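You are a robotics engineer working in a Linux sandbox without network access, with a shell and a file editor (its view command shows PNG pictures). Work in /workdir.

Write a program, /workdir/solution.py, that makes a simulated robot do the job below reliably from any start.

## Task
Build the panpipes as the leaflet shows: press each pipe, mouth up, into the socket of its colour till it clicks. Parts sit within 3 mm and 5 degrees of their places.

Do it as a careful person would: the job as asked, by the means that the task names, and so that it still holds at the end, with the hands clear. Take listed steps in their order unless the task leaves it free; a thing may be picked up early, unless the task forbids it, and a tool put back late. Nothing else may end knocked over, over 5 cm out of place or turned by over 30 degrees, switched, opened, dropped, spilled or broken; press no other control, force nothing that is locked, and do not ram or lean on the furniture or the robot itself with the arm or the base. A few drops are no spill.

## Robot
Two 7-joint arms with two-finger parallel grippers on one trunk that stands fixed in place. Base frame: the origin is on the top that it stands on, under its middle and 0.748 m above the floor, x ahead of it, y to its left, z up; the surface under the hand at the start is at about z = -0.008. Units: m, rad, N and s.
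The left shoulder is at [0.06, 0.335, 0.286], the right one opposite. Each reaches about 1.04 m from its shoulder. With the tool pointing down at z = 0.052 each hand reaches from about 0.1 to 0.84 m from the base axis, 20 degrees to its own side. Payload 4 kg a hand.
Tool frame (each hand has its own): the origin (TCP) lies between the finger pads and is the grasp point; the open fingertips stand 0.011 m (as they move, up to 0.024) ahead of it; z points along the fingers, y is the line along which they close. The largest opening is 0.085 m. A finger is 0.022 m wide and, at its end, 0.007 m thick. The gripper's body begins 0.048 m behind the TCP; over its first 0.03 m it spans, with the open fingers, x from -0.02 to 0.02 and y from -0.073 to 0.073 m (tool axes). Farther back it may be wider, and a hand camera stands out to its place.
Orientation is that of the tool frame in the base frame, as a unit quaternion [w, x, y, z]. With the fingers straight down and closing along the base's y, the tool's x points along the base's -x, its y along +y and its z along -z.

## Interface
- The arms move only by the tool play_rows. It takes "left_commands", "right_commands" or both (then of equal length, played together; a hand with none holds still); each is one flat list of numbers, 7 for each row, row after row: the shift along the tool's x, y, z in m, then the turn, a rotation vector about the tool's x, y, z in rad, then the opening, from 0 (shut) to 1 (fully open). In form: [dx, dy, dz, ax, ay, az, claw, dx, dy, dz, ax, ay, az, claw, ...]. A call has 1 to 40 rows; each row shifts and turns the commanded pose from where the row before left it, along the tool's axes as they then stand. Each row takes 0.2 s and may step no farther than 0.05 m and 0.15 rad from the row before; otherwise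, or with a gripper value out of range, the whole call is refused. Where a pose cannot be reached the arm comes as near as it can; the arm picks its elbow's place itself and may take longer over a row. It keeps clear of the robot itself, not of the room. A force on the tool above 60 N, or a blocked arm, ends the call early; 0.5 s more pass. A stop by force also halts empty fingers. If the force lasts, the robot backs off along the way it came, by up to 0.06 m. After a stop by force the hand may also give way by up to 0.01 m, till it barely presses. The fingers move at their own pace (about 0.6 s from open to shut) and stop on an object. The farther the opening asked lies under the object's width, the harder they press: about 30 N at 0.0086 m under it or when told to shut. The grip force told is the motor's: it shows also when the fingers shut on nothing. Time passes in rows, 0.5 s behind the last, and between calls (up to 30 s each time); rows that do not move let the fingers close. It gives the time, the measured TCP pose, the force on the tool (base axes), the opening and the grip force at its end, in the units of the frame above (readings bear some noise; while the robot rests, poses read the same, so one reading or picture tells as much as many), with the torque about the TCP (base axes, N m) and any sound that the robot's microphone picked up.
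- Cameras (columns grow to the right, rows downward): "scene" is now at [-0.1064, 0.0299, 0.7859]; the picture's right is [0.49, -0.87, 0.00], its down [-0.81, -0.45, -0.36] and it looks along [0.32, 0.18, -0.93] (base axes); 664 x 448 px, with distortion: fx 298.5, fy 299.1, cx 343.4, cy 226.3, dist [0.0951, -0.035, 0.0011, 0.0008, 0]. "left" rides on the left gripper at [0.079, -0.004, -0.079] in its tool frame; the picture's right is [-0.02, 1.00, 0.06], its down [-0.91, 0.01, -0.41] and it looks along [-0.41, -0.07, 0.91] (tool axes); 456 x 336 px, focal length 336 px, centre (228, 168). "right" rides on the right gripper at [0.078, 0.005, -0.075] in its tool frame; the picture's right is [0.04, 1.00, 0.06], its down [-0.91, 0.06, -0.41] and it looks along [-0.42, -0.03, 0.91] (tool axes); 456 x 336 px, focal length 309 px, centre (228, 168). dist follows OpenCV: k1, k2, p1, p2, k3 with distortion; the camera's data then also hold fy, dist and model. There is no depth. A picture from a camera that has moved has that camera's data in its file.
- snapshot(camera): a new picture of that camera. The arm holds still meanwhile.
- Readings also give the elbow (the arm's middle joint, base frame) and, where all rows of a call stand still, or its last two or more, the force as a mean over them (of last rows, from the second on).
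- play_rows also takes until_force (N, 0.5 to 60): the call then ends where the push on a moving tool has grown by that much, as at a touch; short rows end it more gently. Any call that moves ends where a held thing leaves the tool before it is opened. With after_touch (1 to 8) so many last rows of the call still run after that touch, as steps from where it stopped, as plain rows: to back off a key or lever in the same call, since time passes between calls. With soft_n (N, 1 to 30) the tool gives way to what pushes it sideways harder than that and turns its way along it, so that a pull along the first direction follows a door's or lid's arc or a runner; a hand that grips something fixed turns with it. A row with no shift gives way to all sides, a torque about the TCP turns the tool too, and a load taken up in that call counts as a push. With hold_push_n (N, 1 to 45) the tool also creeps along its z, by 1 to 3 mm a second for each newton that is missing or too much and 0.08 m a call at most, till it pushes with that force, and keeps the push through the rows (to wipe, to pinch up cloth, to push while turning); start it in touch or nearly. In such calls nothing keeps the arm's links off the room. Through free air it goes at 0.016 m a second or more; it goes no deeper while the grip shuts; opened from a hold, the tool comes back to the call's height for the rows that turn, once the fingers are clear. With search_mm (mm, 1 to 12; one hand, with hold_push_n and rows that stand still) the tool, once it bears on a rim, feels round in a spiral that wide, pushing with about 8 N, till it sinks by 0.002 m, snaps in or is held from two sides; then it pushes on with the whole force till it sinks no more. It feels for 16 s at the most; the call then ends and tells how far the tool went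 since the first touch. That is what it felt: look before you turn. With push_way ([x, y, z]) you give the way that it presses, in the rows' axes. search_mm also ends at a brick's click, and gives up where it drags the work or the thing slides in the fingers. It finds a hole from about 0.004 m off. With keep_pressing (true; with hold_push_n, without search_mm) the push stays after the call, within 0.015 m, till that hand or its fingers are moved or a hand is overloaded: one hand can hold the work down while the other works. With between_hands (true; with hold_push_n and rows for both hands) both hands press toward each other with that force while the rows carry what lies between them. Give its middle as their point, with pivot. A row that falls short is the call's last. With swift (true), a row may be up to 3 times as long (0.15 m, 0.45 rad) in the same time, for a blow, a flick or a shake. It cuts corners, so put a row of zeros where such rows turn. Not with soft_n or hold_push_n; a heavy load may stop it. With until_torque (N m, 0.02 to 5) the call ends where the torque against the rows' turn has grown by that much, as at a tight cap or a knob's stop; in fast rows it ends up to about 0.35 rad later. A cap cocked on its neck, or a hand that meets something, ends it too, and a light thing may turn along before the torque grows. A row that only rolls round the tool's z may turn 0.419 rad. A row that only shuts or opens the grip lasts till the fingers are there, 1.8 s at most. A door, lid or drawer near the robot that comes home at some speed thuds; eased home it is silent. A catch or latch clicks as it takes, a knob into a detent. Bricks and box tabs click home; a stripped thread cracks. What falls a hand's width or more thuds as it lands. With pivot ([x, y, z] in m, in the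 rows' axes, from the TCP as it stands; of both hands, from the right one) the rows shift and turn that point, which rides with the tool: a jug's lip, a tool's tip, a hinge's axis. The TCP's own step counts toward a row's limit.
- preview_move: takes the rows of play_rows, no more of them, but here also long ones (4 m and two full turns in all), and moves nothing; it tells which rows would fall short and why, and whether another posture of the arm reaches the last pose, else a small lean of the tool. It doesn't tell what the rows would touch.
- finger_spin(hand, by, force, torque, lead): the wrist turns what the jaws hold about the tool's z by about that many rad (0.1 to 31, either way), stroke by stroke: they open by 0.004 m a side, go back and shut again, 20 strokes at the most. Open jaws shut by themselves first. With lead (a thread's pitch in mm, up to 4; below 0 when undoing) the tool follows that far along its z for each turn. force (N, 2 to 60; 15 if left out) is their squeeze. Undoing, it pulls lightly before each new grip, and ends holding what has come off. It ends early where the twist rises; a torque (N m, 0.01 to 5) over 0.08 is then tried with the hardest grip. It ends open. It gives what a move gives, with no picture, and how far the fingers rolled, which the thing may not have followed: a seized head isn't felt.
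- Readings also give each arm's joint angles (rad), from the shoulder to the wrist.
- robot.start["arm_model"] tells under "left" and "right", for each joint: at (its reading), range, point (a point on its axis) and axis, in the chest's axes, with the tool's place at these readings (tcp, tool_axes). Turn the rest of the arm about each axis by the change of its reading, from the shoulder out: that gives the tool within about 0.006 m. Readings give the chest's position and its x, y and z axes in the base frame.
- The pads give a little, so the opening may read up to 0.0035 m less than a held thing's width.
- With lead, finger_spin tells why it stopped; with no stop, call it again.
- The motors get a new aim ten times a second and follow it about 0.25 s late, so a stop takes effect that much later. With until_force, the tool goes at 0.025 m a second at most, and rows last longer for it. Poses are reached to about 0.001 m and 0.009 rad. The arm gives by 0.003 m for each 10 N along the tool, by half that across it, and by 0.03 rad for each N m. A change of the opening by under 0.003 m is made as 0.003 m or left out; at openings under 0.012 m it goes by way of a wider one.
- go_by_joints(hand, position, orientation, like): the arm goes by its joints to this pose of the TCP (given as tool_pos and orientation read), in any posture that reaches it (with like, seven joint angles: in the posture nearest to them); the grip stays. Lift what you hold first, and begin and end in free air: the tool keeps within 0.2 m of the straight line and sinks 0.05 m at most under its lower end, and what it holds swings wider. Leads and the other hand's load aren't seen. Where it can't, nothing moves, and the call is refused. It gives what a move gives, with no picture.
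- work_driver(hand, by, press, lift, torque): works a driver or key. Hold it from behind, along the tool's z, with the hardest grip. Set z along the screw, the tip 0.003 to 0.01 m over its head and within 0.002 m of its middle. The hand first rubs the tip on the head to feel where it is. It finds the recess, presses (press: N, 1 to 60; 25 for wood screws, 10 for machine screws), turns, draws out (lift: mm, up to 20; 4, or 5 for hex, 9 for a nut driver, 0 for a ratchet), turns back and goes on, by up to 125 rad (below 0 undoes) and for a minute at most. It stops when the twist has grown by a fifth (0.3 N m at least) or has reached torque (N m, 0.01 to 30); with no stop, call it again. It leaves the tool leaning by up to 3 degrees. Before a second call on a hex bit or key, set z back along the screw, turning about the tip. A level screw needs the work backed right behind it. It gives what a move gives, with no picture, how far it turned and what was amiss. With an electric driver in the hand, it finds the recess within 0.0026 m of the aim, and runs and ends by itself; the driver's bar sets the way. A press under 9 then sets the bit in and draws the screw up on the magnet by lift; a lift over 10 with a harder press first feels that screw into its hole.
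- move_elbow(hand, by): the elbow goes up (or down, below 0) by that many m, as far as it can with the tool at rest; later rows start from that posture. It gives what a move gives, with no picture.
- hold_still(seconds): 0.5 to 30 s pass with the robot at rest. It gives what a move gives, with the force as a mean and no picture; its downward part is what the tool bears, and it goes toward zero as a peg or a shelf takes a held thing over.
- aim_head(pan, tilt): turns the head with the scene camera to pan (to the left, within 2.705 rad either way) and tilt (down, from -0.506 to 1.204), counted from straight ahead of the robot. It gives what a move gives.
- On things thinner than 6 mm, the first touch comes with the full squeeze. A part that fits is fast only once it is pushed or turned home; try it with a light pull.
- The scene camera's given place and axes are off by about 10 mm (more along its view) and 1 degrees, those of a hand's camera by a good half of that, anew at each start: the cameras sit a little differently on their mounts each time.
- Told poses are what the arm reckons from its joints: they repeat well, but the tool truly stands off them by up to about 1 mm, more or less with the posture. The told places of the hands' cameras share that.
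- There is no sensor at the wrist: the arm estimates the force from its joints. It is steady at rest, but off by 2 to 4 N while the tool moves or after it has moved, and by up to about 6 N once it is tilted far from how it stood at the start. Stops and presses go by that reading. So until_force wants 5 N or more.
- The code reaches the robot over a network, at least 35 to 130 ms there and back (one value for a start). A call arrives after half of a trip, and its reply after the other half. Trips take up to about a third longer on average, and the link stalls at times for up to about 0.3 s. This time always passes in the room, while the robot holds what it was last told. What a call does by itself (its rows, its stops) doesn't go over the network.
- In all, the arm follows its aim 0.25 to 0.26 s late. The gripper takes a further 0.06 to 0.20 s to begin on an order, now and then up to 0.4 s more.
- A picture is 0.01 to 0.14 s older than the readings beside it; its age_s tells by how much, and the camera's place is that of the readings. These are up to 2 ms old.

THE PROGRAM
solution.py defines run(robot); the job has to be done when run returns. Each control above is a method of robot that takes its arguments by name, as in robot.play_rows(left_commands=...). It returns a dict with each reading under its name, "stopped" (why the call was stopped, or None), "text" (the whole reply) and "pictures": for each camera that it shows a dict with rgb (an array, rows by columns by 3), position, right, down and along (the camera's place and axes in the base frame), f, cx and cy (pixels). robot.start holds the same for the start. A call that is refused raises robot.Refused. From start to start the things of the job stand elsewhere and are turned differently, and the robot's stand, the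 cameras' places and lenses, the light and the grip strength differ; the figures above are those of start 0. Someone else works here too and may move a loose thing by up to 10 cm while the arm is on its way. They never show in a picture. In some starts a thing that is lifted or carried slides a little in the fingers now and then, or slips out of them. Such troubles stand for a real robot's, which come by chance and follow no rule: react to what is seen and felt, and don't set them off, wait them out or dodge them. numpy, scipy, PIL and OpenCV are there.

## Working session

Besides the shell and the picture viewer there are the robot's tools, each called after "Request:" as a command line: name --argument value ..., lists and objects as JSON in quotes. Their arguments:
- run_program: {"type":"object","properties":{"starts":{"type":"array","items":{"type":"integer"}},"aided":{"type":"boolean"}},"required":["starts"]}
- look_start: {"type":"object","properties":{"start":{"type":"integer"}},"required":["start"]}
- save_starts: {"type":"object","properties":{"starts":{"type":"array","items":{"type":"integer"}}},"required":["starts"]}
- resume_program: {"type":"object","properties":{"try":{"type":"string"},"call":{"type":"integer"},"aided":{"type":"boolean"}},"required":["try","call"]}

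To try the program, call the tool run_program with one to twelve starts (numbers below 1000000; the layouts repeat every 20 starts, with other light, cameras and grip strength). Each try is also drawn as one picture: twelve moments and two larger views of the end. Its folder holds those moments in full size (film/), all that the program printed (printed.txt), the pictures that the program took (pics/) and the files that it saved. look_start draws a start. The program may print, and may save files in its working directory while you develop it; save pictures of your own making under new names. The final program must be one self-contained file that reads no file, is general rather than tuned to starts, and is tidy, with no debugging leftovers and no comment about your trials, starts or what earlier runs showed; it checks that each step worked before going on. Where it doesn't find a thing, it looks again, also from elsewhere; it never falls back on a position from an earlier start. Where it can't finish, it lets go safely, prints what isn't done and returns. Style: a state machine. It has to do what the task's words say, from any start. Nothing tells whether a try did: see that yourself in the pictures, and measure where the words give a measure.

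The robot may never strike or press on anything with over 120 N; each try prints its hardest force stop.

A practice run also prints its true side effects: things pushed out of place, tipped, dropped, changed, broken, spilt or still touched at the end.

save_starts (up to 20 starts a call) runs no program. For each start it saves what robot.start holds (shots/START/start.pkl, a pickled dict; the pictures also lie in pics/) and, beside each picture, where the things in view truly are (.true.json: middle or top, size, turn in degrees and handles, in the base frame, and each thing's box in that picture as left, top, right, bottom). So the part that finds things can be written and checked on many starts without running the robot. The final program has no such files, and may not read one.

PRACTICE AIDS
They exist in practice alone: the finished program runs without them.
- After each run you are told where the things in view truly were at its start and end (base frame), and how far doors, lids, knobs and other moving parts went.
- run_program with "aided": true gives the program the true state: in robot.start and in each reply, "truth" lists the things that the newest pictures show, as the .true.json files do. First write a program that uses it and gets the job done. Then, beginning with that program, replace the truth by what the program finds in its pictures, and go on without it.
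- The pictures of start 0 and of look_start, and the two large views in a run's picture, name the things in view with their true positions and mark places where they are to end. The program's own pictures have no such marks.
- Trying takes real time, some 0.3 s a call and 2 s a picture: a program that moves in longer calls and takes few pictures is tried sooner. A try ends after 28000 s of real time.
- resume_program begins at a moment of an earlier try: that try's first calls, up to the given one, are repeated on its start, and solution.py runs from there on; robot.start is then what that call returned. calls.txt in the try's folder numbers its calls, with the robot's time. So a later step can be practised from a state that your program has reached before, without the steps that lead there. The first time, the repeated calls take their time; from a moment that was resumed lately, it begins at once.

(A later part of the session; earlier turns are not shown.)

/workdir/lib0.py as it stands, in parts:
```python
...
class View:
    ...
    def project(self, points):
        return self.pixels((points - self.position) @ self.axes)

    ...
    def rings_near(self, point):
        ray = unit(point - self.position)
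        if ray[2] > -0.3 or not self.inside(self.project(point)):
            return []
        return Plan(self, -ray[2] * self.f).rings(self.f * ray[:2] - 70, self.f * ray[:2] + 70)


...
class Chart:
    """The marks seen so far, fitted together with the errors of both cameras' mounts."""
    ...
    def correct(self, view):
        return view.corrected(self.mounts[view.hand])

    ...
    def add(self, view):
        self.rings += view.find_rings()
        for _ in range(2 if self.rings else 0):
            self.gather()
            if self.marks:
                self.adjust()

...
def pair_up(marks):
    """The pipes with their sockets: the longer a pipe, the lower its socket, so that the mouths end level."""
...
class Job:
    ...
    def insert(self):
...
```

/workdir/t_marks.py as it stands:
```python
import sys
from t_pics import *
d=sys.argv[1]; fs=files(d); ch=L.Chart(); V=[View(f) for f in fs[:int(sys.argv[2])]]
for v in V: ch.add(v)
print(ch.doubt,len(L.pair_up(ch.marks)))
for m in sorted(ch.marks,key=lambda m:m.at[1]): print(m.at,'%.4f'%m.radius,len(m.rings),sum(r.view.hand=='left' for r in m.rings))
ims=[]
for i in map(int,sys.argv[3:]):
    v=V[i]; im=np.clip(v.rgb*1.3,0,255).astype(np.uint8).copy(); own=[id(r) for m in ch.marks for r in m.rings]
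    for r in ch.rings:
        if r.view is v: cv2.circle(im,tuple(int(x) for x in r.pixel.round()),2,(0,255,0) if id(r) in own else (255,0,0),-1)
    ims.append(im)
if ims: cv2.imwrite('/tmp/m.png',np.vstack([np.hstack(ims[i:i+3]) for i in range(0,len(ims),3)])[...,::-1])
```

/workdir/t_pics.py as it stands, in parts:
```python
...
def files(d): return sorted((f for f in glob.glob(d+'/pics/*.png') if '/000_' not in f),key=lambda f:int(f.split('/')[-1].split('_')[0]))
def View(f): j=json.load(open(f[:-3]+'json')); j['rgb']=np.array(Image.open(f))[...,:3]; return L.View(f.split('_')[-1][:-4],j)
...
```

Request:
run_program --starts '[508,509,510,511,512,513,521,522,523,526]' --aided false

```text
start 508: the program ran to its end; ended at 693 s after 440 calls; force stops 0; side effects: none; picture: runs/025_start508/film.png
truly, at the start (base frame, m): red banded pipe middle [0.407, 0.263, 0.085], turned -95.0 degrees; orange banded pipe middle [0.27, -0.146, 0.076], turned -95.0 degrees; yellow banded pipe middle [0.319, -0.151, 0.069], turned -95.0 degrees; green banded pipe middle [0.359, 0.267, 0.065], turned -95.0 degrees; teal banded pipe middle [0.261, 0.276, 0.059], turned -95.0 degrees; blue banded pipe middle [0.31, 0.272, 0.054], turned -95.0 degrees; purple banded pipe middle [0.222, -0.142, 0.049], turned -95.0 degrees; storage tub middle [0.304, 0.473, 0.092], turned 95.0 degrees; panpipe shoe middle [0.247, 0.067, 0.059], turned -95.0 degrees; leaflet middle [0.572, -0.087, 0.122], turned -87.0 degrees
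truly, at the end (base frame, m): red banded pipe middle [0.252, 0.127, 0.098], turned -60.0 degrees; orange banded pipe middle [0.25, 0.104, 0.107], turned -50.0 degrees; yellow banded pipe middle [0.248, 0.083, 0.114], turned -150.0 degrees; green banded pipe middle [0.246, 0.062, 0.118], turned -170.0 degrees; teal banded pipe middle [0.245, 0.042, 0.124], turned 26.0 degrees; blue banded pipe middle [0.243, 0.022, 0.13], turned -150.0 degrees; purple banded pipe middle [0.241, 0.004, 0.135], turned -131.0 degrees; storage tub middle [0.304, 0.473, 0.092], turned 95.0 degrees
carry (teal): the pipe slipped out of the fingers
All pipes have clicked home.

start 509: the program ran to its end; ended at 514 s after 336 calls; force stops 0; side effects: none; picture: runs/025_start509/film.png
truly, at the start (base frame, m): red banded pipe middle [0.316, 0.265, 0.084], turned -77.0 degrees; orange banded pipe middle [0.31, -0.166, 0.075], turned -77.0 degrees; yellow banded pipe middle [0.268, 0.255, 0.068], turned -77.0 degrees; green banded pipe middle [0.22, 0.244, 0.064], turned -77.0 degrees; teal banded pipe middle [0.173, 0.233, 0.058], turned -77.0 degrees; blue banded pipe middle [0.358, -0.156, 0.052], turned -77.0 degrees; purple banded pipe middle [0.262, -0.177, 0.047], turned -77.0 degrees; leaflet middle [0.514, 0.115, 0.129], turned -77.0 degrees; panpipe shoe middle [0.223, 0.029, 0.058], turned -77.0 degrees; trumpet mute middle [0.567, -0.264, 0.065], turned -78.0 degrees
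truly, at the end (base frame, m): red banded pipe middle [0.209, 0.089, 0.097], turned -35.0 degrees; orange banded pipe middle [0.214, 0.067, 0.105], turned -35.0 degrees; yellow banded pipe middle [0.219, 0.046, 0.113], turned 45.0 degrees; green banded pipe middle [0.223, 0.025, 0.116], turned 45.0 degrees; teal banded pipe middle [0.228, 0.005, 0.123], turned 45.0 degrees; blue banded pipe middle [0.232, -0.014, 0.128], turned -5.0 degrees; purple banded pipe middle [0.236, -0.032, 0.133], turned -105.0 degrees
All pipes have clicked home.

start 510: the program ran to its end; ended at 1533 s after 1058 calls; force stops 0; side effects: none; picture: runs/025_start510/film.png
truly, at the start (base frame, m): red banded pipe middle [0.246, -0.256, 0.093], turned -98.0 degrees; orange banded pipe middle [0.412, 0.144, 0.084], turned -98.0 degrees; yellow banded pipe middle [0.298, -0.264, 0.076], turned -98.0 degrees; green banded pipe middle [0.256, 0.167, 0.072], turned -98.0 degrees; teal banded pipe middle [0.36, 0.151, 0.065], turned -98.0 degrees; blue banded pipe middle [0.308, 0.159, 0.059], turned -98.0 degrees; purple banded pipe middle [0.195, -0.249, 0.054], turned -98.0 degrees; leaflet middle [0.492, -0.18, 0.123], turned -82.0 degrees; panpipe shoe middle [0.235, -0.042, 0.065], turned -98.0 degrees
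truly, at the end (base frame, m): red banded pipe middle [0.245, 0.022, 0.107], turned -47.0 degrees; orange banded pipe middle [0.241, -0.002, 0.116], turned -67.0 degrees; yellow banded pipe middle [0.238, -0.025, 0.124], turned -157.0 degrees; green banded pipe middle [0.234, -0.047, 0.127], turned -157.0 degrees; teal banded pipe middle [0.231, -0.068, 0.134], turned -103.0 degrees; blue banded pipe middle [0.228, -0.089, 0.14], turned -157.0 degrees; purple banded pipe middle [0.225, -0.108, 0.146], turned -159.0 degrees; leaflet middle [0.492, -0.18, 0.123], turned -82.0 degrees
survey: looking again
carry (purple): the pipe slipped out of the fingers
carry (teal): the pipe slipped out of the fingers
All pipes have clicked home.

start 511: the program ran to its end; ended at 1420 s after 860 calls; force stops 0; side effects: none; picture: runs/025_start511/film.png
truly, at the start (base frame, m): red banded pipe middle [0.362, 0.276, 0.088], turned -86.0 degrees; orange banded pipe middle [0.292, -0.15, 0.08], turned -86.0 degrees; yellow banded pipe middle [0.341, -0.146, 0.072], turned -86.0 degrees; green banded pipe middle [0.313, 0.273, 0.069], turned -86.0 degrees; teal banded pipe middle [0.215, 0.266, 0.063], turned -86.0 degrees; blue banded pipe middle [0.264, 0.269, 0.057], turned -86.0 degrees; purple banded pipe middle [0.243, -0.153, 0.052], turned -86.0 degrees; panpipe shoe middle [0.234, 0.057, 0.062], turned -86.0 degrees; handbell middle [0.365, -0.292, 0.061], turned 12.0 degrees; leaflet middle [0.563, 0.134, 0.118], turned -90.0 degrees
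truly, at the end (base frame, m): red banded pipe middle [0.23, 0.117, 0.102], turned -51.0 degrees; orange banded pipe middle [0.232, 0.095, 0.11], turned -32.0 degrees; yellow banded pipe middle [0.233, 0.073, 0.118], turned -142.0 degrees; green banded pipe middle [0.235, 0.052, 0.121], turned -152.0 degrees; teal banded pipe middle [0.236, 0.032, 0.128], turned 102.0 degrees; blue banded pipe middle [0.237, 0.012, 0.133], turned 38.0 degrees; purple banded pipe middle [0.239, -0.007, 0.138], turned 29.0 degrees; handbell middle [0.365, -0.292, 0.061], turned 12.0 degrees
carry (purple): the pipe slipped out of the fingers
pick_up (purple): the fingers missed the pipe
carry (teal): the pipe slipped out of the fingers
All pipes have clicked home.

start 512: the program ran to its end; ended at 505 s after 304 calls; force stops 0; side effects: none; picture: runs/025_start512/film.png
truly, at the start (base frame, m): red banded pipe middle [0.289, 0.189, 0.101], turned -93.0 degrees; orange banded pipe middle [0.159, -0.225, 0.091], turned -93.0 degrees; yellow banded pipe middle [0.213, -0.228, 0.083], turned -93.0 degrees; green banded pipe middle [0.235, 0.192, 0.079], turned -93.0 degrees; teal banded pipe middle [0.126, 0.197, 0.072], turned -93.0 degrees; blue banded pipe middle [0.18, 0.195, 0.066], turned -93.0 degrees; purple banded pipe middle [0.105, -0.222, 0.06], turned -93.0 degrees; leaflet middle [0.477, -0.069, 0.128], turned -100.0 degrees; storage tub middle [0.408, 0.345, 0.097], turned -90.0 degrees; panpipe shoe middle [0.127, -0.013, 0.072], turned -93.0 degrees
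truly, at the end (base frame, m): red banded pipe middle [0.131, 0.054, 0.116], turned -57.0 degrees; orange banded pipe middle [0.129, 0.029, 0.125], turned -56.0 degrees; yellow banded pipe middle [0.128, 0.005, 0.133], turned 34.0 degrees; green banded pipe middle [0.127, -0.018, 0.137], turned -156.0 degrees; teal banded pipe middle [0.126, -0.041, 0.144], turned 34.0 degrees; blue banded pipe middle [0.125, -0.062, 0.15], turned 34.0 degrees; purple banded pipe middle [0.124, -0.083, 0.156], turned -126.0 degrees; storage tub middle [0.408, 0.345, 0.097], turned -90.0 degrees
All pipes have clicked home.

start 513: the program ran to its end; ended at 1108 s after 674 calls; force stops 0; side effects: none; picture: runs/025_start513/film.png
truly, at the start (base frame, m): red banded pipe middle [0.304, -0.071, 0.093], turned -83.0 degrees; orange banded pipe middle [0.254, -0.077, 0.085], turned -83.0 degrees; yellow banded pipe middle [0.304, 0.352, 0.077], turned -83.0 degrees; green banded pipe middle [0.255, 0.346, 0.074], turned -83.0 degrees; teal banded pipe middle [0.156, 0.334, 0.067], turned -83.0 degrees; blue banded pipe middle [0.205, 0.34, 0.062], turned -83.0 degrees; purple banded pipe middle [0.205, -0.083, 0.057], turned -83.0 degrees; spray bottle middle [0.45, 0.563, 0.134], turned 34.0 degrees; leaflet middle [0.502, 0.157, 0.14], turned -86.0 degrees; panpipe shoe middle [0.186, 0.126, 0.067], turned -83.0 degrees
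truly, at the end (base frame, m): red banded pipe middle [0.179, 0.187, 0.107], turned -116.0 degrees; orange banded pipe middle [0.182, 0.165, 0.116], turned -27.0 degrees; yellow banded pipe middle [0.185, 0.143, 0.123], turned -36.0 degrees; green banded pipe middle [0.187, 0.122, 0.127], turned -6.0 degrees; teal banded pipe middle [0.19, 0.101, 0.133], turned 34.0 degrees; blue banded pipe middle [0.192, 0.082, 0.139], turned 86.0 degrees; purple banded pipe middle [0.194, 0.063, 0.144], turned -127.0 degrees; spray bottle middle [0.45, 0.563, 0.134], turned 34.0 degrees
carry (blue): the pipe slipped out of the fingers
All pipes have clicked home.

start 521: the program ran to its end; ended at 1561 s after 927 calls; force stops 0; side effects: none; picture: runs/025_start521/film.png
truly, at the start (base frame, m): red banded pipe middle [0.329, 0.25, 0.091], turned -81.0 degrees; orange banded pipe middle [0.3, -0.181, 0.082], turned -81.0 degrees; yellow banded pipe middle [0.348, -0.173, 0.075], turned -81.0 degrees; green banded pipe middle [0.281, 0.242, 0.072], turned -81.0 degrees; teal banded pipe middle [0.252, -0.188, 0.065], turned -81.0 degrees; blue banded pipe middle [0.233, 0.234, 0.06], turned -81.0 degrees; purple banded pipe middle [0.185, 0.226, 0.055], turned -81.0 degrees; leaflet middle [0.498, -0.041, 0.136], turned -80.0 degrees; storage tub middle [0.301, -0.419, 0.098], turned -38.0 degrees; panpipe shoe middle [0.223, 0.02, 0.065], turned -81.0 degrees
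truly, at the end (base frame, m): red banded pipe middle [0.214, 0.079, 0.104], turned -45.0 degrees; orange banded pipe middle [0.218, 0.057, 0.112], turned -22.0 degrees; yellow banded pipe middle [0.221, 0.035, 0.12], turned -140.0 degrees; green banded pipe middle [0.224, 0.015, 0.123], turned 151.0 degrees; teal banded pipe middle [0.228, -0.005, 0.13], turned -23.0 degrees; blue banded pipe middle [0.231, -0.024, 0.135], turned 40.0 degrees; purple banded pipe middle [0.234, -0.042, 0.14], turned -43.0 degrees; storage tub middle [0.301, -0.419, 0.098], turned -38.0 degrees
carry (purple): the pipe slipped out of the fingers
carry (green): the pipe slipped out of the fingers
All pipes have clicked home.

start 522: the program ran to its end; ended at 497 s after 292 calls; force stops 0; side effects: none; picture: runs/025_start522/film.png
truly, at the start (base frame, m): red banded pipe middle [0.388, 0.181, 0.092], turned -99.0 degrees; orange banded pipe middle [0.222, -0.219, 0.083], turned -99.0 degrees; yellow banded pipe middle [0.273, -0.227, 0.075], turned -99.0 degrees; green banded pipe middle [0.337, 0.188, 0.071], turned -99.0 degrees; teal banded pipe middle [0.286, 0.196, 0.065], turned -99.0 degrees; blue banded pipe middle [0.236, 0.204, 0.059], turned -99.0 degrees; purple banded pipe middle [0.172, -0.211, 0.054], turned -99.0 degrees; leaflet middle [0.523, -0.134, 0.132], turned -90.0 degrees; trumpet mute middle [0.484, 0.349, 0.069], turned -56.0 degrees; panpipe shoe middle [0.212, -0.005, 0.065], turned -99.0 degrees; kitchen roll middle [0.402, -0.542, 0.109], turned -7.0 degrees
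truly, at the end (base frame, m): red banded pipe middle [0.222, 0.058, 0.106], turned -67.0 degrees; orange banded pipe middle [0.218, 0.035, 0.115], turned -47.0 degrees; yellow banded pipe middle [0.215, 0.012, 0.123], turned -157.0 degrees; green banded pipe middle [0.211, -0.009, 0.126], turned -157.0 degrees; teal banded pipe middle [0.208, -0.03, 0.133], turned -157.0 degrees; blue banded pipe middle [0.205, -0.05, 0.139], turned 23.0 degrees; purple banded pipe middle [0.202, -0.07, 0.144], turned -127.0 degrees; kitchen roll middle [0.402, -0.542, 0.109], turned -7.0 degrees; trumpet mute middle [0.484, 0.349, 0.069], turned -56.0 degrees; leaflet middle [0.523, -0.134, 0.132], turned -90.0 degrees
All pipes have clicked home.

start 523: the program ran to its end; ended at 1689 s after 1012 calls; force stops 0; side effects: none; picture: runs/025_start523/film.png
truly, at the start (base frame, m): red banded pipe middle [0.264, -0.258, 0.098], turned -103.0 degrees; orange banded pipe middle [0.21, -0.245, 0.088], turned -103.0 degrees; yellow banded pipe middle [0.356, 0.152, 0.08], turned -103.0 degrees; green banded pipe middle [0.41, 0.14, 0.076], turned -103.0 degrees; teal banded pipe middle [0.248, 0.177, 0.069], turned -103.0 degrees; blue banded pipe middle [0.302, 0.165, 0.062], turned -103.0 degrees; purple banded pipe middle [0.156, -0.233, 0.057], turned -103.0 degrees; leaflet middle [0.486, -0.192, 0.132], turned -88.0 degrees; spray bottle middle [0.559, 0.293, 0.127], turned -36.0 degrees; panpipe shoe middle [0.215, -0.031, 0.068], turned -103.0 degrees
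truly, at the end (base frame, m): red banded pipe middle [0.23, 0.036, 0.113], turned 179.0 degrees; orange banded pipe middle [0.225, 0.011, 0.122], turned -43.0 degrees; yellow banded pipe middle [0.219, -0.012, 0.131], turned -158.0 degrees; green banded pipe middle [0.214, -0.036, 0.135], turned -56.0 degrees; teal banded pipe middle [0.209, -0.058, 0.142], turned -166.0 degrees; blue banded pipe middle [0.204, -0.079, 0.148], turned -32.0 degrees; purple banded pipe middle [0.199, -0.1, 0.154], turned -111.0 degrees; leaflet middle [0.487, -0.193, 0.132], turned -88.0 degrees; spray bottle middle [0.559, 0.293, 0.127], turned -36.0 degrees
approach (purple): the pipe is not seen in its place
carry (blue): the pipe slipped out of the fingers
carry (yellow): the pipe slipped out of the fingers
carry (red): the pipe slipped out of the fingers
All pipes have clicked home.

start 526: the program ran to its end; ended at 489 s after 296 calls; force stops 0; side effects: none; picture: runs/025_start526/film.png
truly, at the start (base frame, m): red banded pipe middle [0.399, 0.2, 0.097], turned -98.0 degrees; orange banded pipe middle [0.349, 0.207, 0.088], turned -98.0 degrees; yellow banded pipe middle [0.289, -0.209, 0.08], turned -98.0 degrees; green banded pipe middle [0.238, -0.201, 0.077], turned -98.0 degrees; teal banded pipe middle [0.188, -0.194, 0.07], turned -98.0 degrees; blue banded pipe middle [0.298, 0.214, 0.064], turned -98.0 degrees; purple banded pipe middle [0.248, 0.222, 0.059], turned -98.0 degrees; leaflet middle [0.451, -0.134, 0.123], turned -89.0 degrees; chalk box middle [0.283, 0.377, 0.057], turned -113.0 degrees; panpipe shoe middle [0.225, 0.013, 0.07], turned -98.0 degrees; trumpet mute middle [0.428, -0.502, 0.075], turned 42.0 degrees
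truly, at the end (base frame, m): red banded pipe middle [0.234, 0.075, 0.111], turned -66.0 degrees; orange banded pipe middle [0.231, 0.052, 0.12], turned -156.0 degrees; yellow banded pipe middle [0.228, 0.029, 0.128], turned -127.0 degrees; green banded pipe middle [0.225, 0.008, 0.131], turned -38.0 degrees; teal banded pipe middle [0.222, -0.013, 0.138], turned 142.0 degrees; blue banded pipe middle [0.219, -0.033, 0.144], turned -156.0 degrees; purple banded pipe middle [0.216, -0.052, 0.149], turned -156.0 degrees; chalk box middle [0.283, 0.377, 0.057], turned -113.0 degrees; leaflet middle [0.451, -0.134, 0.123], turned -89.0 degrees; trumpet mute middle [0.428, -0.502, 0.075], turned 42.0 degrees
All pipes have clicked home.
```

View /workdir/runs/025_start523/film.png

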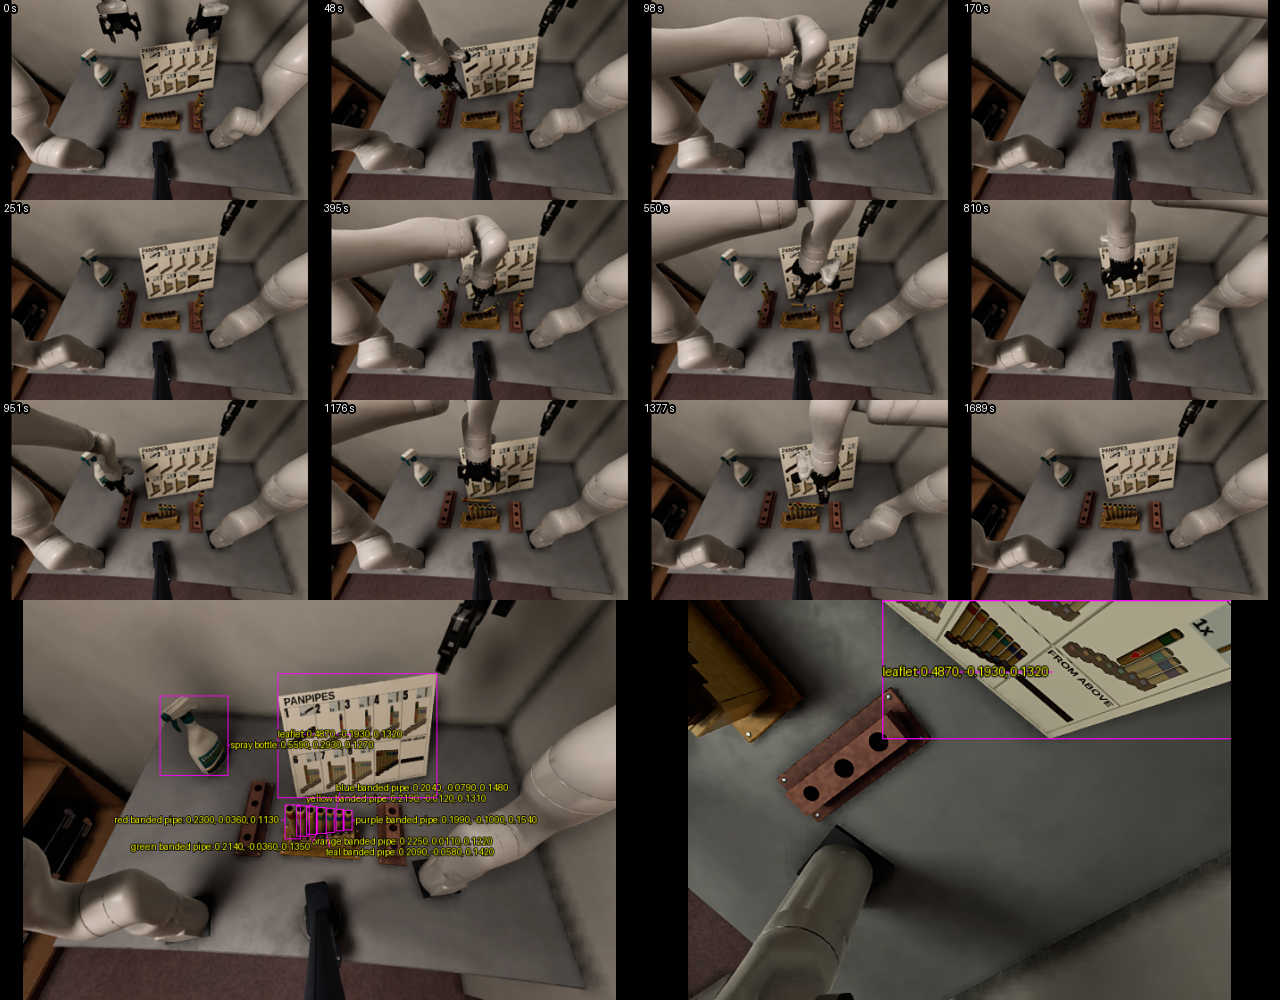

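```bash
cd /workdir && export OMP_NUM_THREADS=1 && python t_marks.py runs/025_start510 28 && cat > /tmp/a.py <<'E'
import sys; sys.path.insert(0,'/workdir')
from t_pics import *
d='runs/025_start523'; fs=files(d); ch=L.Chart()
print([f.split('/')[-1] for f in fs[24:31]])
n=[i for i in range(20,32) if View(fs[i]).position[2]<0.29][0]
for f in fs[:n]: ch.add(View(f))
p=L.pair_up(ch.marks)[0]; v0=View(fs[n]); v=ch.correct(v0); q=v.project(p.slot); print(n,p.slot,p.mouth.radius,q)
for r in v0.rings_near(p.slot): print(r.pixel,r.spread*(v.position[2]-p.slot[2]),r.support)
crop=cv2.resize(cv2.getRectSubPix(np.clip(v.rgb*2,0,255).astype(np.uint8),(84,84),tuple(map(float,q))),None,fx=4,fy=4,interpolation=cv2.INTER_NEAREST)
cv2.imwrite('/tmp/m.png',np.hstack([v.rgb.astype(np.uint8),crop])[...,::-1])
E
python /tmp/a.py
```

```text
{'left': np.float64(0.004285775149226374), 'right': np.float64(0.0034851378685695827)} 7
[ 0.298 -0.264  0.146] 0.0072 6 0
[ 0.247 -0.256  0.18 ] 0.0080 5 0
[ 0.195 -0.248  0.102] 0.0055 7 0
[ 0.457 -0.151  0.109] 0.0061 2 0
[ 0.225 -0.108  0.119] 0.0089 14 2
[ 0.228 -0.089  0.108] 0.0092 14 2
[ 0.231 -0.068  0.096] 0.0096 14 2
[ 0.234 -0.047  0.083] 0.0100 14 2
[ 0.237 -0.025  0.075] 0.0105 15 3
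[ 0.241 -0.002  0.059] 0.0108 11 2
[0.244 0.022 0.041] 0.0113 7 1
[0.411 0.144 0.162] 0.0078 6 6
[0.359 0.152 0.125] 0.0067 8 7
[0.308 0.159 0.113] 0.0062 13 10
[0.256 0.167 0.138] 0.0070 10 9
['137_right.png', '143_right.png', '149_right.png', '153_right.png', '161_right.png', '170_left.png', '174_left.png']
28 [ 0.156 -0.233  0.108] 0.005705445609321399 [279.161 221.914]
```

View /tmp/m.png

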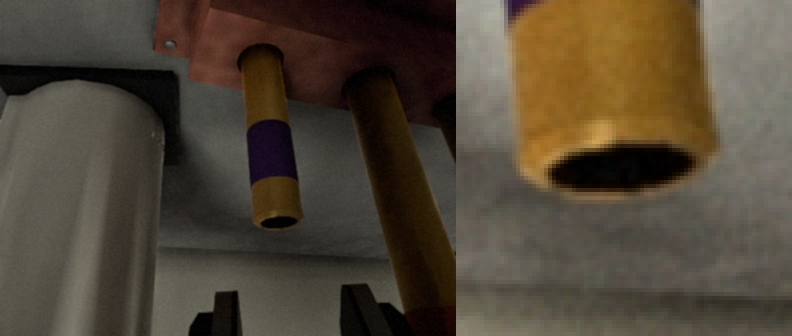

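Request:
run_program --starts '[14,15,16,17,18,19]' --aided false

```text
start 14: the program ran to its end; ended at 875 s after 556 calls; force stops 0; side effects: none; picture: runs/026_start14/film.png
truly, at the start (base frame, m): red banded pipe middle [0.337, 0.238, 0.089], turned -80.0 degrees; orange banded pipe middle [0.312, -0.194, 0.08], turned -80.0 degrees; yellow banded pipe middle [0.363, -0.185, 0.072], turned -80.0 degrees; green banded pipe middle [0.287, 0.228, 0.069], turned -80.0 degrees; teal banded pipe middle [0.186, 0.21, 0.062], turned -80.0 degrees; blue banded pipe middle [0.237, 0.219, 0.056], turned -80.0 degrees; purple banded pipe middle [0.262, -0.203, 0.051], turned -80.0 degrees; leaflet middle [0.567, 0.003, 0.124], turned -65.0 degrees; panpipe shoe middle [0.232, 0.005, 0.062], turned -80.0 degrees
truly, at the end (base frame, m): red banded pipe middle [0.22, 0.067, 0.103], turned -3.0 degrees; orange banded pipe middle [0.225, 0.044, 0.112], turned -28.0 degrees; yellow banded pipe middle [0.229, 0.022, 0.119], turned -137.0 degrees; green banded pipe middle [0.233, 0.0, 0.123], turned -155.0 degrees; teal banded pipe middle [0.236, -0.02, 0.13], turned 46.0 degrees; blue banded pipe middle [0.24, -0.04, 0.135], turned -26.0 degrees; purple banded pipe middle [0.244, -0.059, 0.141], turned -131.0 degrees; handbell middle [0.354, -0.521, 0.059], turned -113.0 degrees
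carry (blue): the pipe slipped out of the fingers
carry (red): the pipe slipped out of the fingers
All pipes have clicked home.

start 15: the program ran to its end; ended at 1363 s after 876 calls; force stops 0; side effects: none; picture: runs/026_start15/film.png
truly, at the start (base frame, m): red banded pipe middle [0.341, 0.166, 0.089], turned -86.0 degrees; orange banded pipe middle [0.292, 0.162, 0.08], turned -86.0 degrees; yellow banded pipe middle [0.321, -0.257, 0.073], turned -86.0 degrees; green banded pipe middle [0.272, -0.261, 0.069], turned -86.0 degrees; teal banded pipe middle [0.194, 0.155, 0.063], turned -86.0 degrees; blue banded pipe middle [0.243, 0.158, 0.057], turned -86.0 degrees; purple banded pipe middle [0.224, -0.264, 0.052], turned -86.0 degrees; leaflet middle [0.541, 0.015, 0.125], turned -82.0 degrees; panpipe shoe middle [0.214, -0.054, 0.063], turned -86.0 degrees; handbell middle [0.662, -0.37, 0.062], turned 30.0 degrees
truly, at the end (base frame, m): red banded pipe middle [0.21, 0.006, 0.102], turned -41.0 degrees; orange banded pipe middle [0.212, -0.016, 0.111], turned -141.0 degrees; yellow banded pipe middle [0.213, -0.038, 0.118], turned -121.0 degrees; green banded pipe middle [0.215, -0.059, 0.121], turned -22.0 degrees; teal banded pipe middle [0.216, -0.079, 0.128], turned 39.0 degrees; blue banded pipe middle [0.218, -0.098, 0.133], turned -172.0 degrees; purple banded pipe middle [0.219, -0.117, 0.138], turned -39.0 degrees
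survey: looking again
carry (purple): the pipe slipped out of the fingers
All pipes have clicked home.

start 16: the program ran to its end; ended at 1745 s after 1029 calls; force stops 0; side effects: none; picture: runs/026_start16/film.png
truly, at the start (base frame, m): red banded pipe middle [0.286, -0.207, 0.101], turned -82.0 degrees; orange banded pipe middle [0.226, 0.209, 0.092], turned -82.0 degrees; yellow banded pipe middle [0.28, 0.216, 0.083], turned -82.0 degrees; green banded pipe middle [0.232, -0.214, 0.08], turned -82.0 degrees; teal banded pipe middle [0.173, 0.201, 0.073], turned -82.0 degrees; blue banded pipe middle [0.119, 0.194, 0.066], turned -82.0 degrees; purple banded pipe middle [0.179, -0.222, 0.061], turned -82.0 degrees; leaflet middle [0.447, 0.069, 0.133], turned -88.0 degrees; panpipe shoe middle [0.16, -0.013, 0.073], turned -82.0 degrees; handbell middle [0.249, -0.413, 0.065], turned 111.0 degrees
truly, at the end (base frame, m): red banded pipe middle [0.151, 0.054, 0.116], turned -114.0 degrees; orange banded pipe middle [0.154, 0.029, 0.125], turned -116.0 degrees; yellow banded pipe middle [0.157, 0.006, 0.133], turned -25.0 degrees; green banded pipe middle [0.161, -0.017, 0.137], turned -52.0 degrees; teal banded pipe middle [0.164, -0.039, 0.144], turned 38.0 degrees; blue banded pipe middle [0.167, -0.061, 0.151], turned -50.0 degrees; purple banded pipe middle [0.17, -0.081, 0.156], turned 156.0 degrees; handbell middle [0.249, -0.413, 0.065], turned 111.0 degrees
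carry (blue): the pipe slipped out of the fingers
carry (teal): the pipe slipped out of the fingers
carry (green): the pipe slipped out of the fingers
All pipes have clicked home.

start 17: the program ran to its end; ended at 501 s after 326 calls; force stops 0; side effects: none; picture: runs/026_start17/film.png
truly, at the start (base frame, m): red banded pipe middle [0.361, 0.193, 0.096], turned -94.0 degrees; orange banded pipe middle [0.224, -0.217, 0.087], turned -94.0 degrees; yellow banded pipe middle [0.202, 0.206, 0.079], turned -94.0 degrees; green banded pipe middle [0.277, -0.221, 0.075], turned -94.0 degrees; teal banded pipe middle [0.308, 0.197, 0.068], turned -94.0 degrees; blue banded pipe middle [0.255, 0.201, 0.062], turned -94.0 degrees; purple banded pipe middle [0.171, -0.213, 0.056], turned -94.0 degrees; kitchen roll middle [0.573, 0.389, 0.11], turned 84.0 degrees; leaflet middle [0.547, 0.03, 0.138], turned -93.0 degrees; panpipe shoe middle [0.197, -0.005, 0.068], turned -94.0 degrees
truly, at the end (base frame, m): red banded pipe middle [0.202, 0.06, 0.11], turned -59.0 degrees; orange banded pipe middle [0.2, 0.036, 0.12], turned -39.0 degrees; yellow banded pipe middle [0.198, 0.013, 0.128], turned -148.0 degrees; green banded pipe middle [0.196, -0.01, 0.131], turned -149.0 degrees; teal banded pipe middle [0.195, -0.032, 0.138], turned -49.0 degrees; blue banded pipe middle [0.193, -0.053, 0.144], turned -159.0 degrees; purple banded pipe middle [0.192, -0.073, 0.15], turned -119.0 degrees; kitchen roll middle [0.573, 0.389, 0.11], turned 84.0 degrees
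All pipes have clicked home.

start 18: the program ran to its end; ended at 515 s after 325 calls; force stops 0; side effects: none; picture: runs/026_start18/film.png
truly, at the start (base frame, m): red banded pipe middle [0.381, 0.145, 0.085], turned -100.0 degrees; orange banded pipe middle [0.21, -0.251, 0.076], turned -100.0 degrees; yellow banded pipe middle [0.259, -0.26, 0.069], turned -100.0 degrees; green banded pipe middle [0.332, 0.154, 0.065], turned -100.0 degrees; teal banded pipe middle [0.235, 0.171, 0.059], turned -100.0 degrees; blue banded pipe middle [0.283, 0.162, 0.053], turned -100.0 degrees; purple banded pipe middle [0.161, -0.243, 0.048], turned -100.0 degrees; leaflet middle [0.547, -0.022, 0.126], turned -110.0 degrees; panpipe shoe middle [0.204, -0.037, 0.059], turned -100.0 degrees
truly, at the end (base frame, m): red banded pipe middle [0.215, 0.023, 0.099], turned -61.0 degrees; orange banded pipe middle [0.211, 0.001, 0.107], turned -60.0 degrees; yellow banded pipe middle [0.207, -0.021, 0.115], turned 20.0 degrees; green banded pipe middle [0.203, -0.042, 0.118], turned -159.0 degrees; teal banded pipe middle [0.2, -0.062, 0.125], turned 20.0 degrees; blue banded pipe middle [0.196, -0.081, 0.13], turned -158.0 degrees; purple banded pipe middle [0.193, -0.1, 0.135], turned 137.0 degrees; spray bottle middle [0.593, 0.445, 0.125], turned 145.0 degrees
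All pipes have clicked home.

start 19: the program ran to its end; ended at 624 s after 398 calls; force stops 0; side effects: none; picture: runs/026_start19/film.png
truly, at the start (base frame, m): red banded pipe middle [0.394, 0.15, 0.105], turned -101.0 degrees; orange banded pipe middle [0.339, 0.16, 0.095], turned -101.0 degrees; yellow banded pipe middle [0.21, -0.243, 0.087], turned -101.0 degrees; green banded pipe middle [0.264, -0.253, 0.083], turned -101.0 degrees; teal banded pipe middle [0.23, 0.18, 0.076], turned -101.0 degrees; blue banded pipe middle [0.285, 0.17, 0.069], turned -101.0 degrees; purple banded pipe middle [0.155, -0.233, 0.064], turned -101.0 degrees; leaflet middle [0.544, -0.101, 0.137], turned -97.0 degrees; spray bottle middle [0.414, 0.327, 0.134], turned -87.0 degrees; handbell middle [0.438, -0.449, 0.066], turned -78.0 degrees; panpipe shoe middle [0.206, -0.029, 0.076], turned -101.0 degrees
truly, at the end (base frame, m): red banded pipe middle [0.218, 0.039, 0.12], turned -51.0 degrees; orange banded pipe middle [0.214, 0.014, 0.129], turned -151.0 degrees; yellow banded pipe middle [0.209, -0.01, 0.138], turned -66.0 degrees; green banded pipe middle [0.205, -0.034, 0.142], turned -154.0 degrees; teal banded pipe middle [0.201, -0.056, 0.149], turned -161.0 degrees; blue banded pipe middle [0.196, -0.077, 0.155], turned -90.0 degrees; purple banded pipe middle [0.192, -0.098, 0.161], turned 139.0 degrees; spray bottle middle [0.414, 0.327, 0.134], turned -87.0 degrees; handbell middle [0.438, -0.449, 0.066], turned -78.0 degrees
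carry (blue): the pipe slipped out of the fingers
All pipes have clicked home.
```

```bash
cd /workdir && export OMP_NUM_THREADS=1 && md5sum solution.py runs/02[56]*/solution.py | cut -c1-32 | sort | uniq -c; cat runs/02[56]*/printed.txt | sed -E 's/ \([a-z]+\)//' | sort | uniq -c; echo "tries with a slip: $(grep -l slipped runs/02[56]*/printed.txt | wc -l)"; python - <<'E'
from t_pics import *
ims=[]
for d in sorted(glob.glob('runs/02[56]_*')):
    v=View(files(d)[-1]); im=(255*(v.rgb/255)**0.7).astype(np.uint8)[20:300,40:420].copy()
    cv2.putText(im,d.split('start')[-1],(5,22),0,0.7,(255,255,0),2); ims.append(im)
cv2.imwrite('/tmp/m.png',np.vstack([np.hstack(ims[i:i+4]) for i in range(0,16,4)])[...,::-1])
E
```

```text
     17 ff57d838639947868d180139f227ee21
     16 All pipes have clicked home.
      1 approach: the pipe is not seen in its place
     18 carry: the pipe slipped out of the fingers
      1 pick_up: the fingers missed the pipe
      2 survey: looking again
tries with a slip: 10
```

View /tmp/m.png

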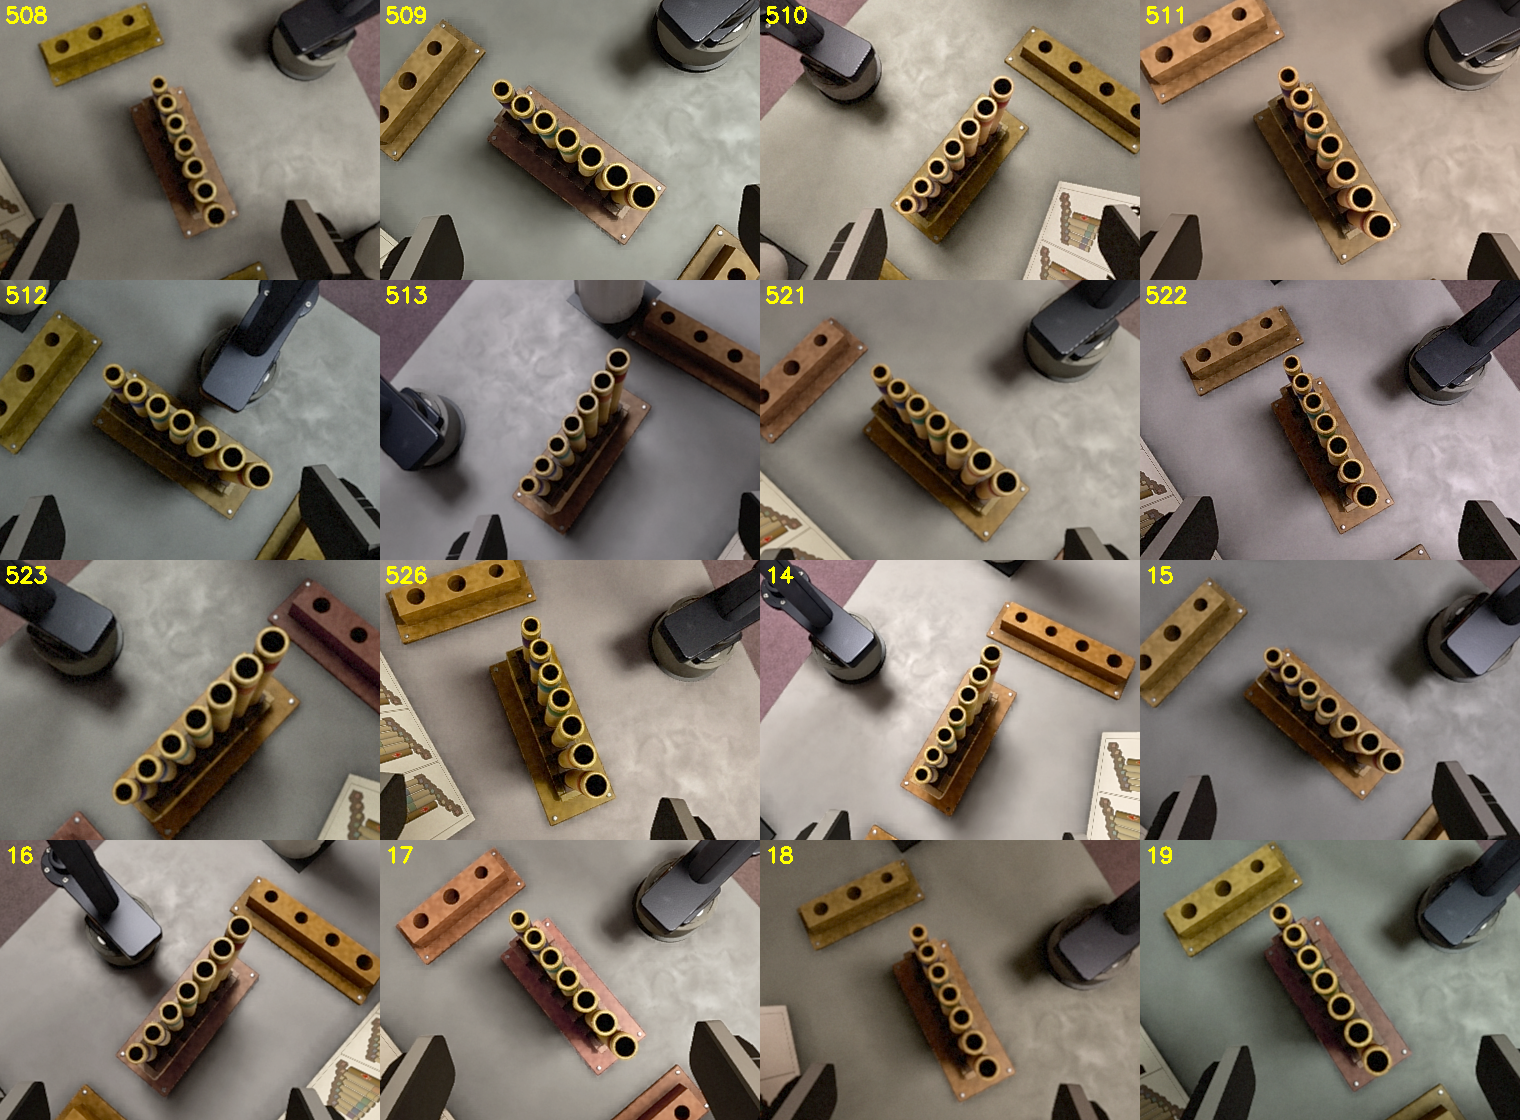

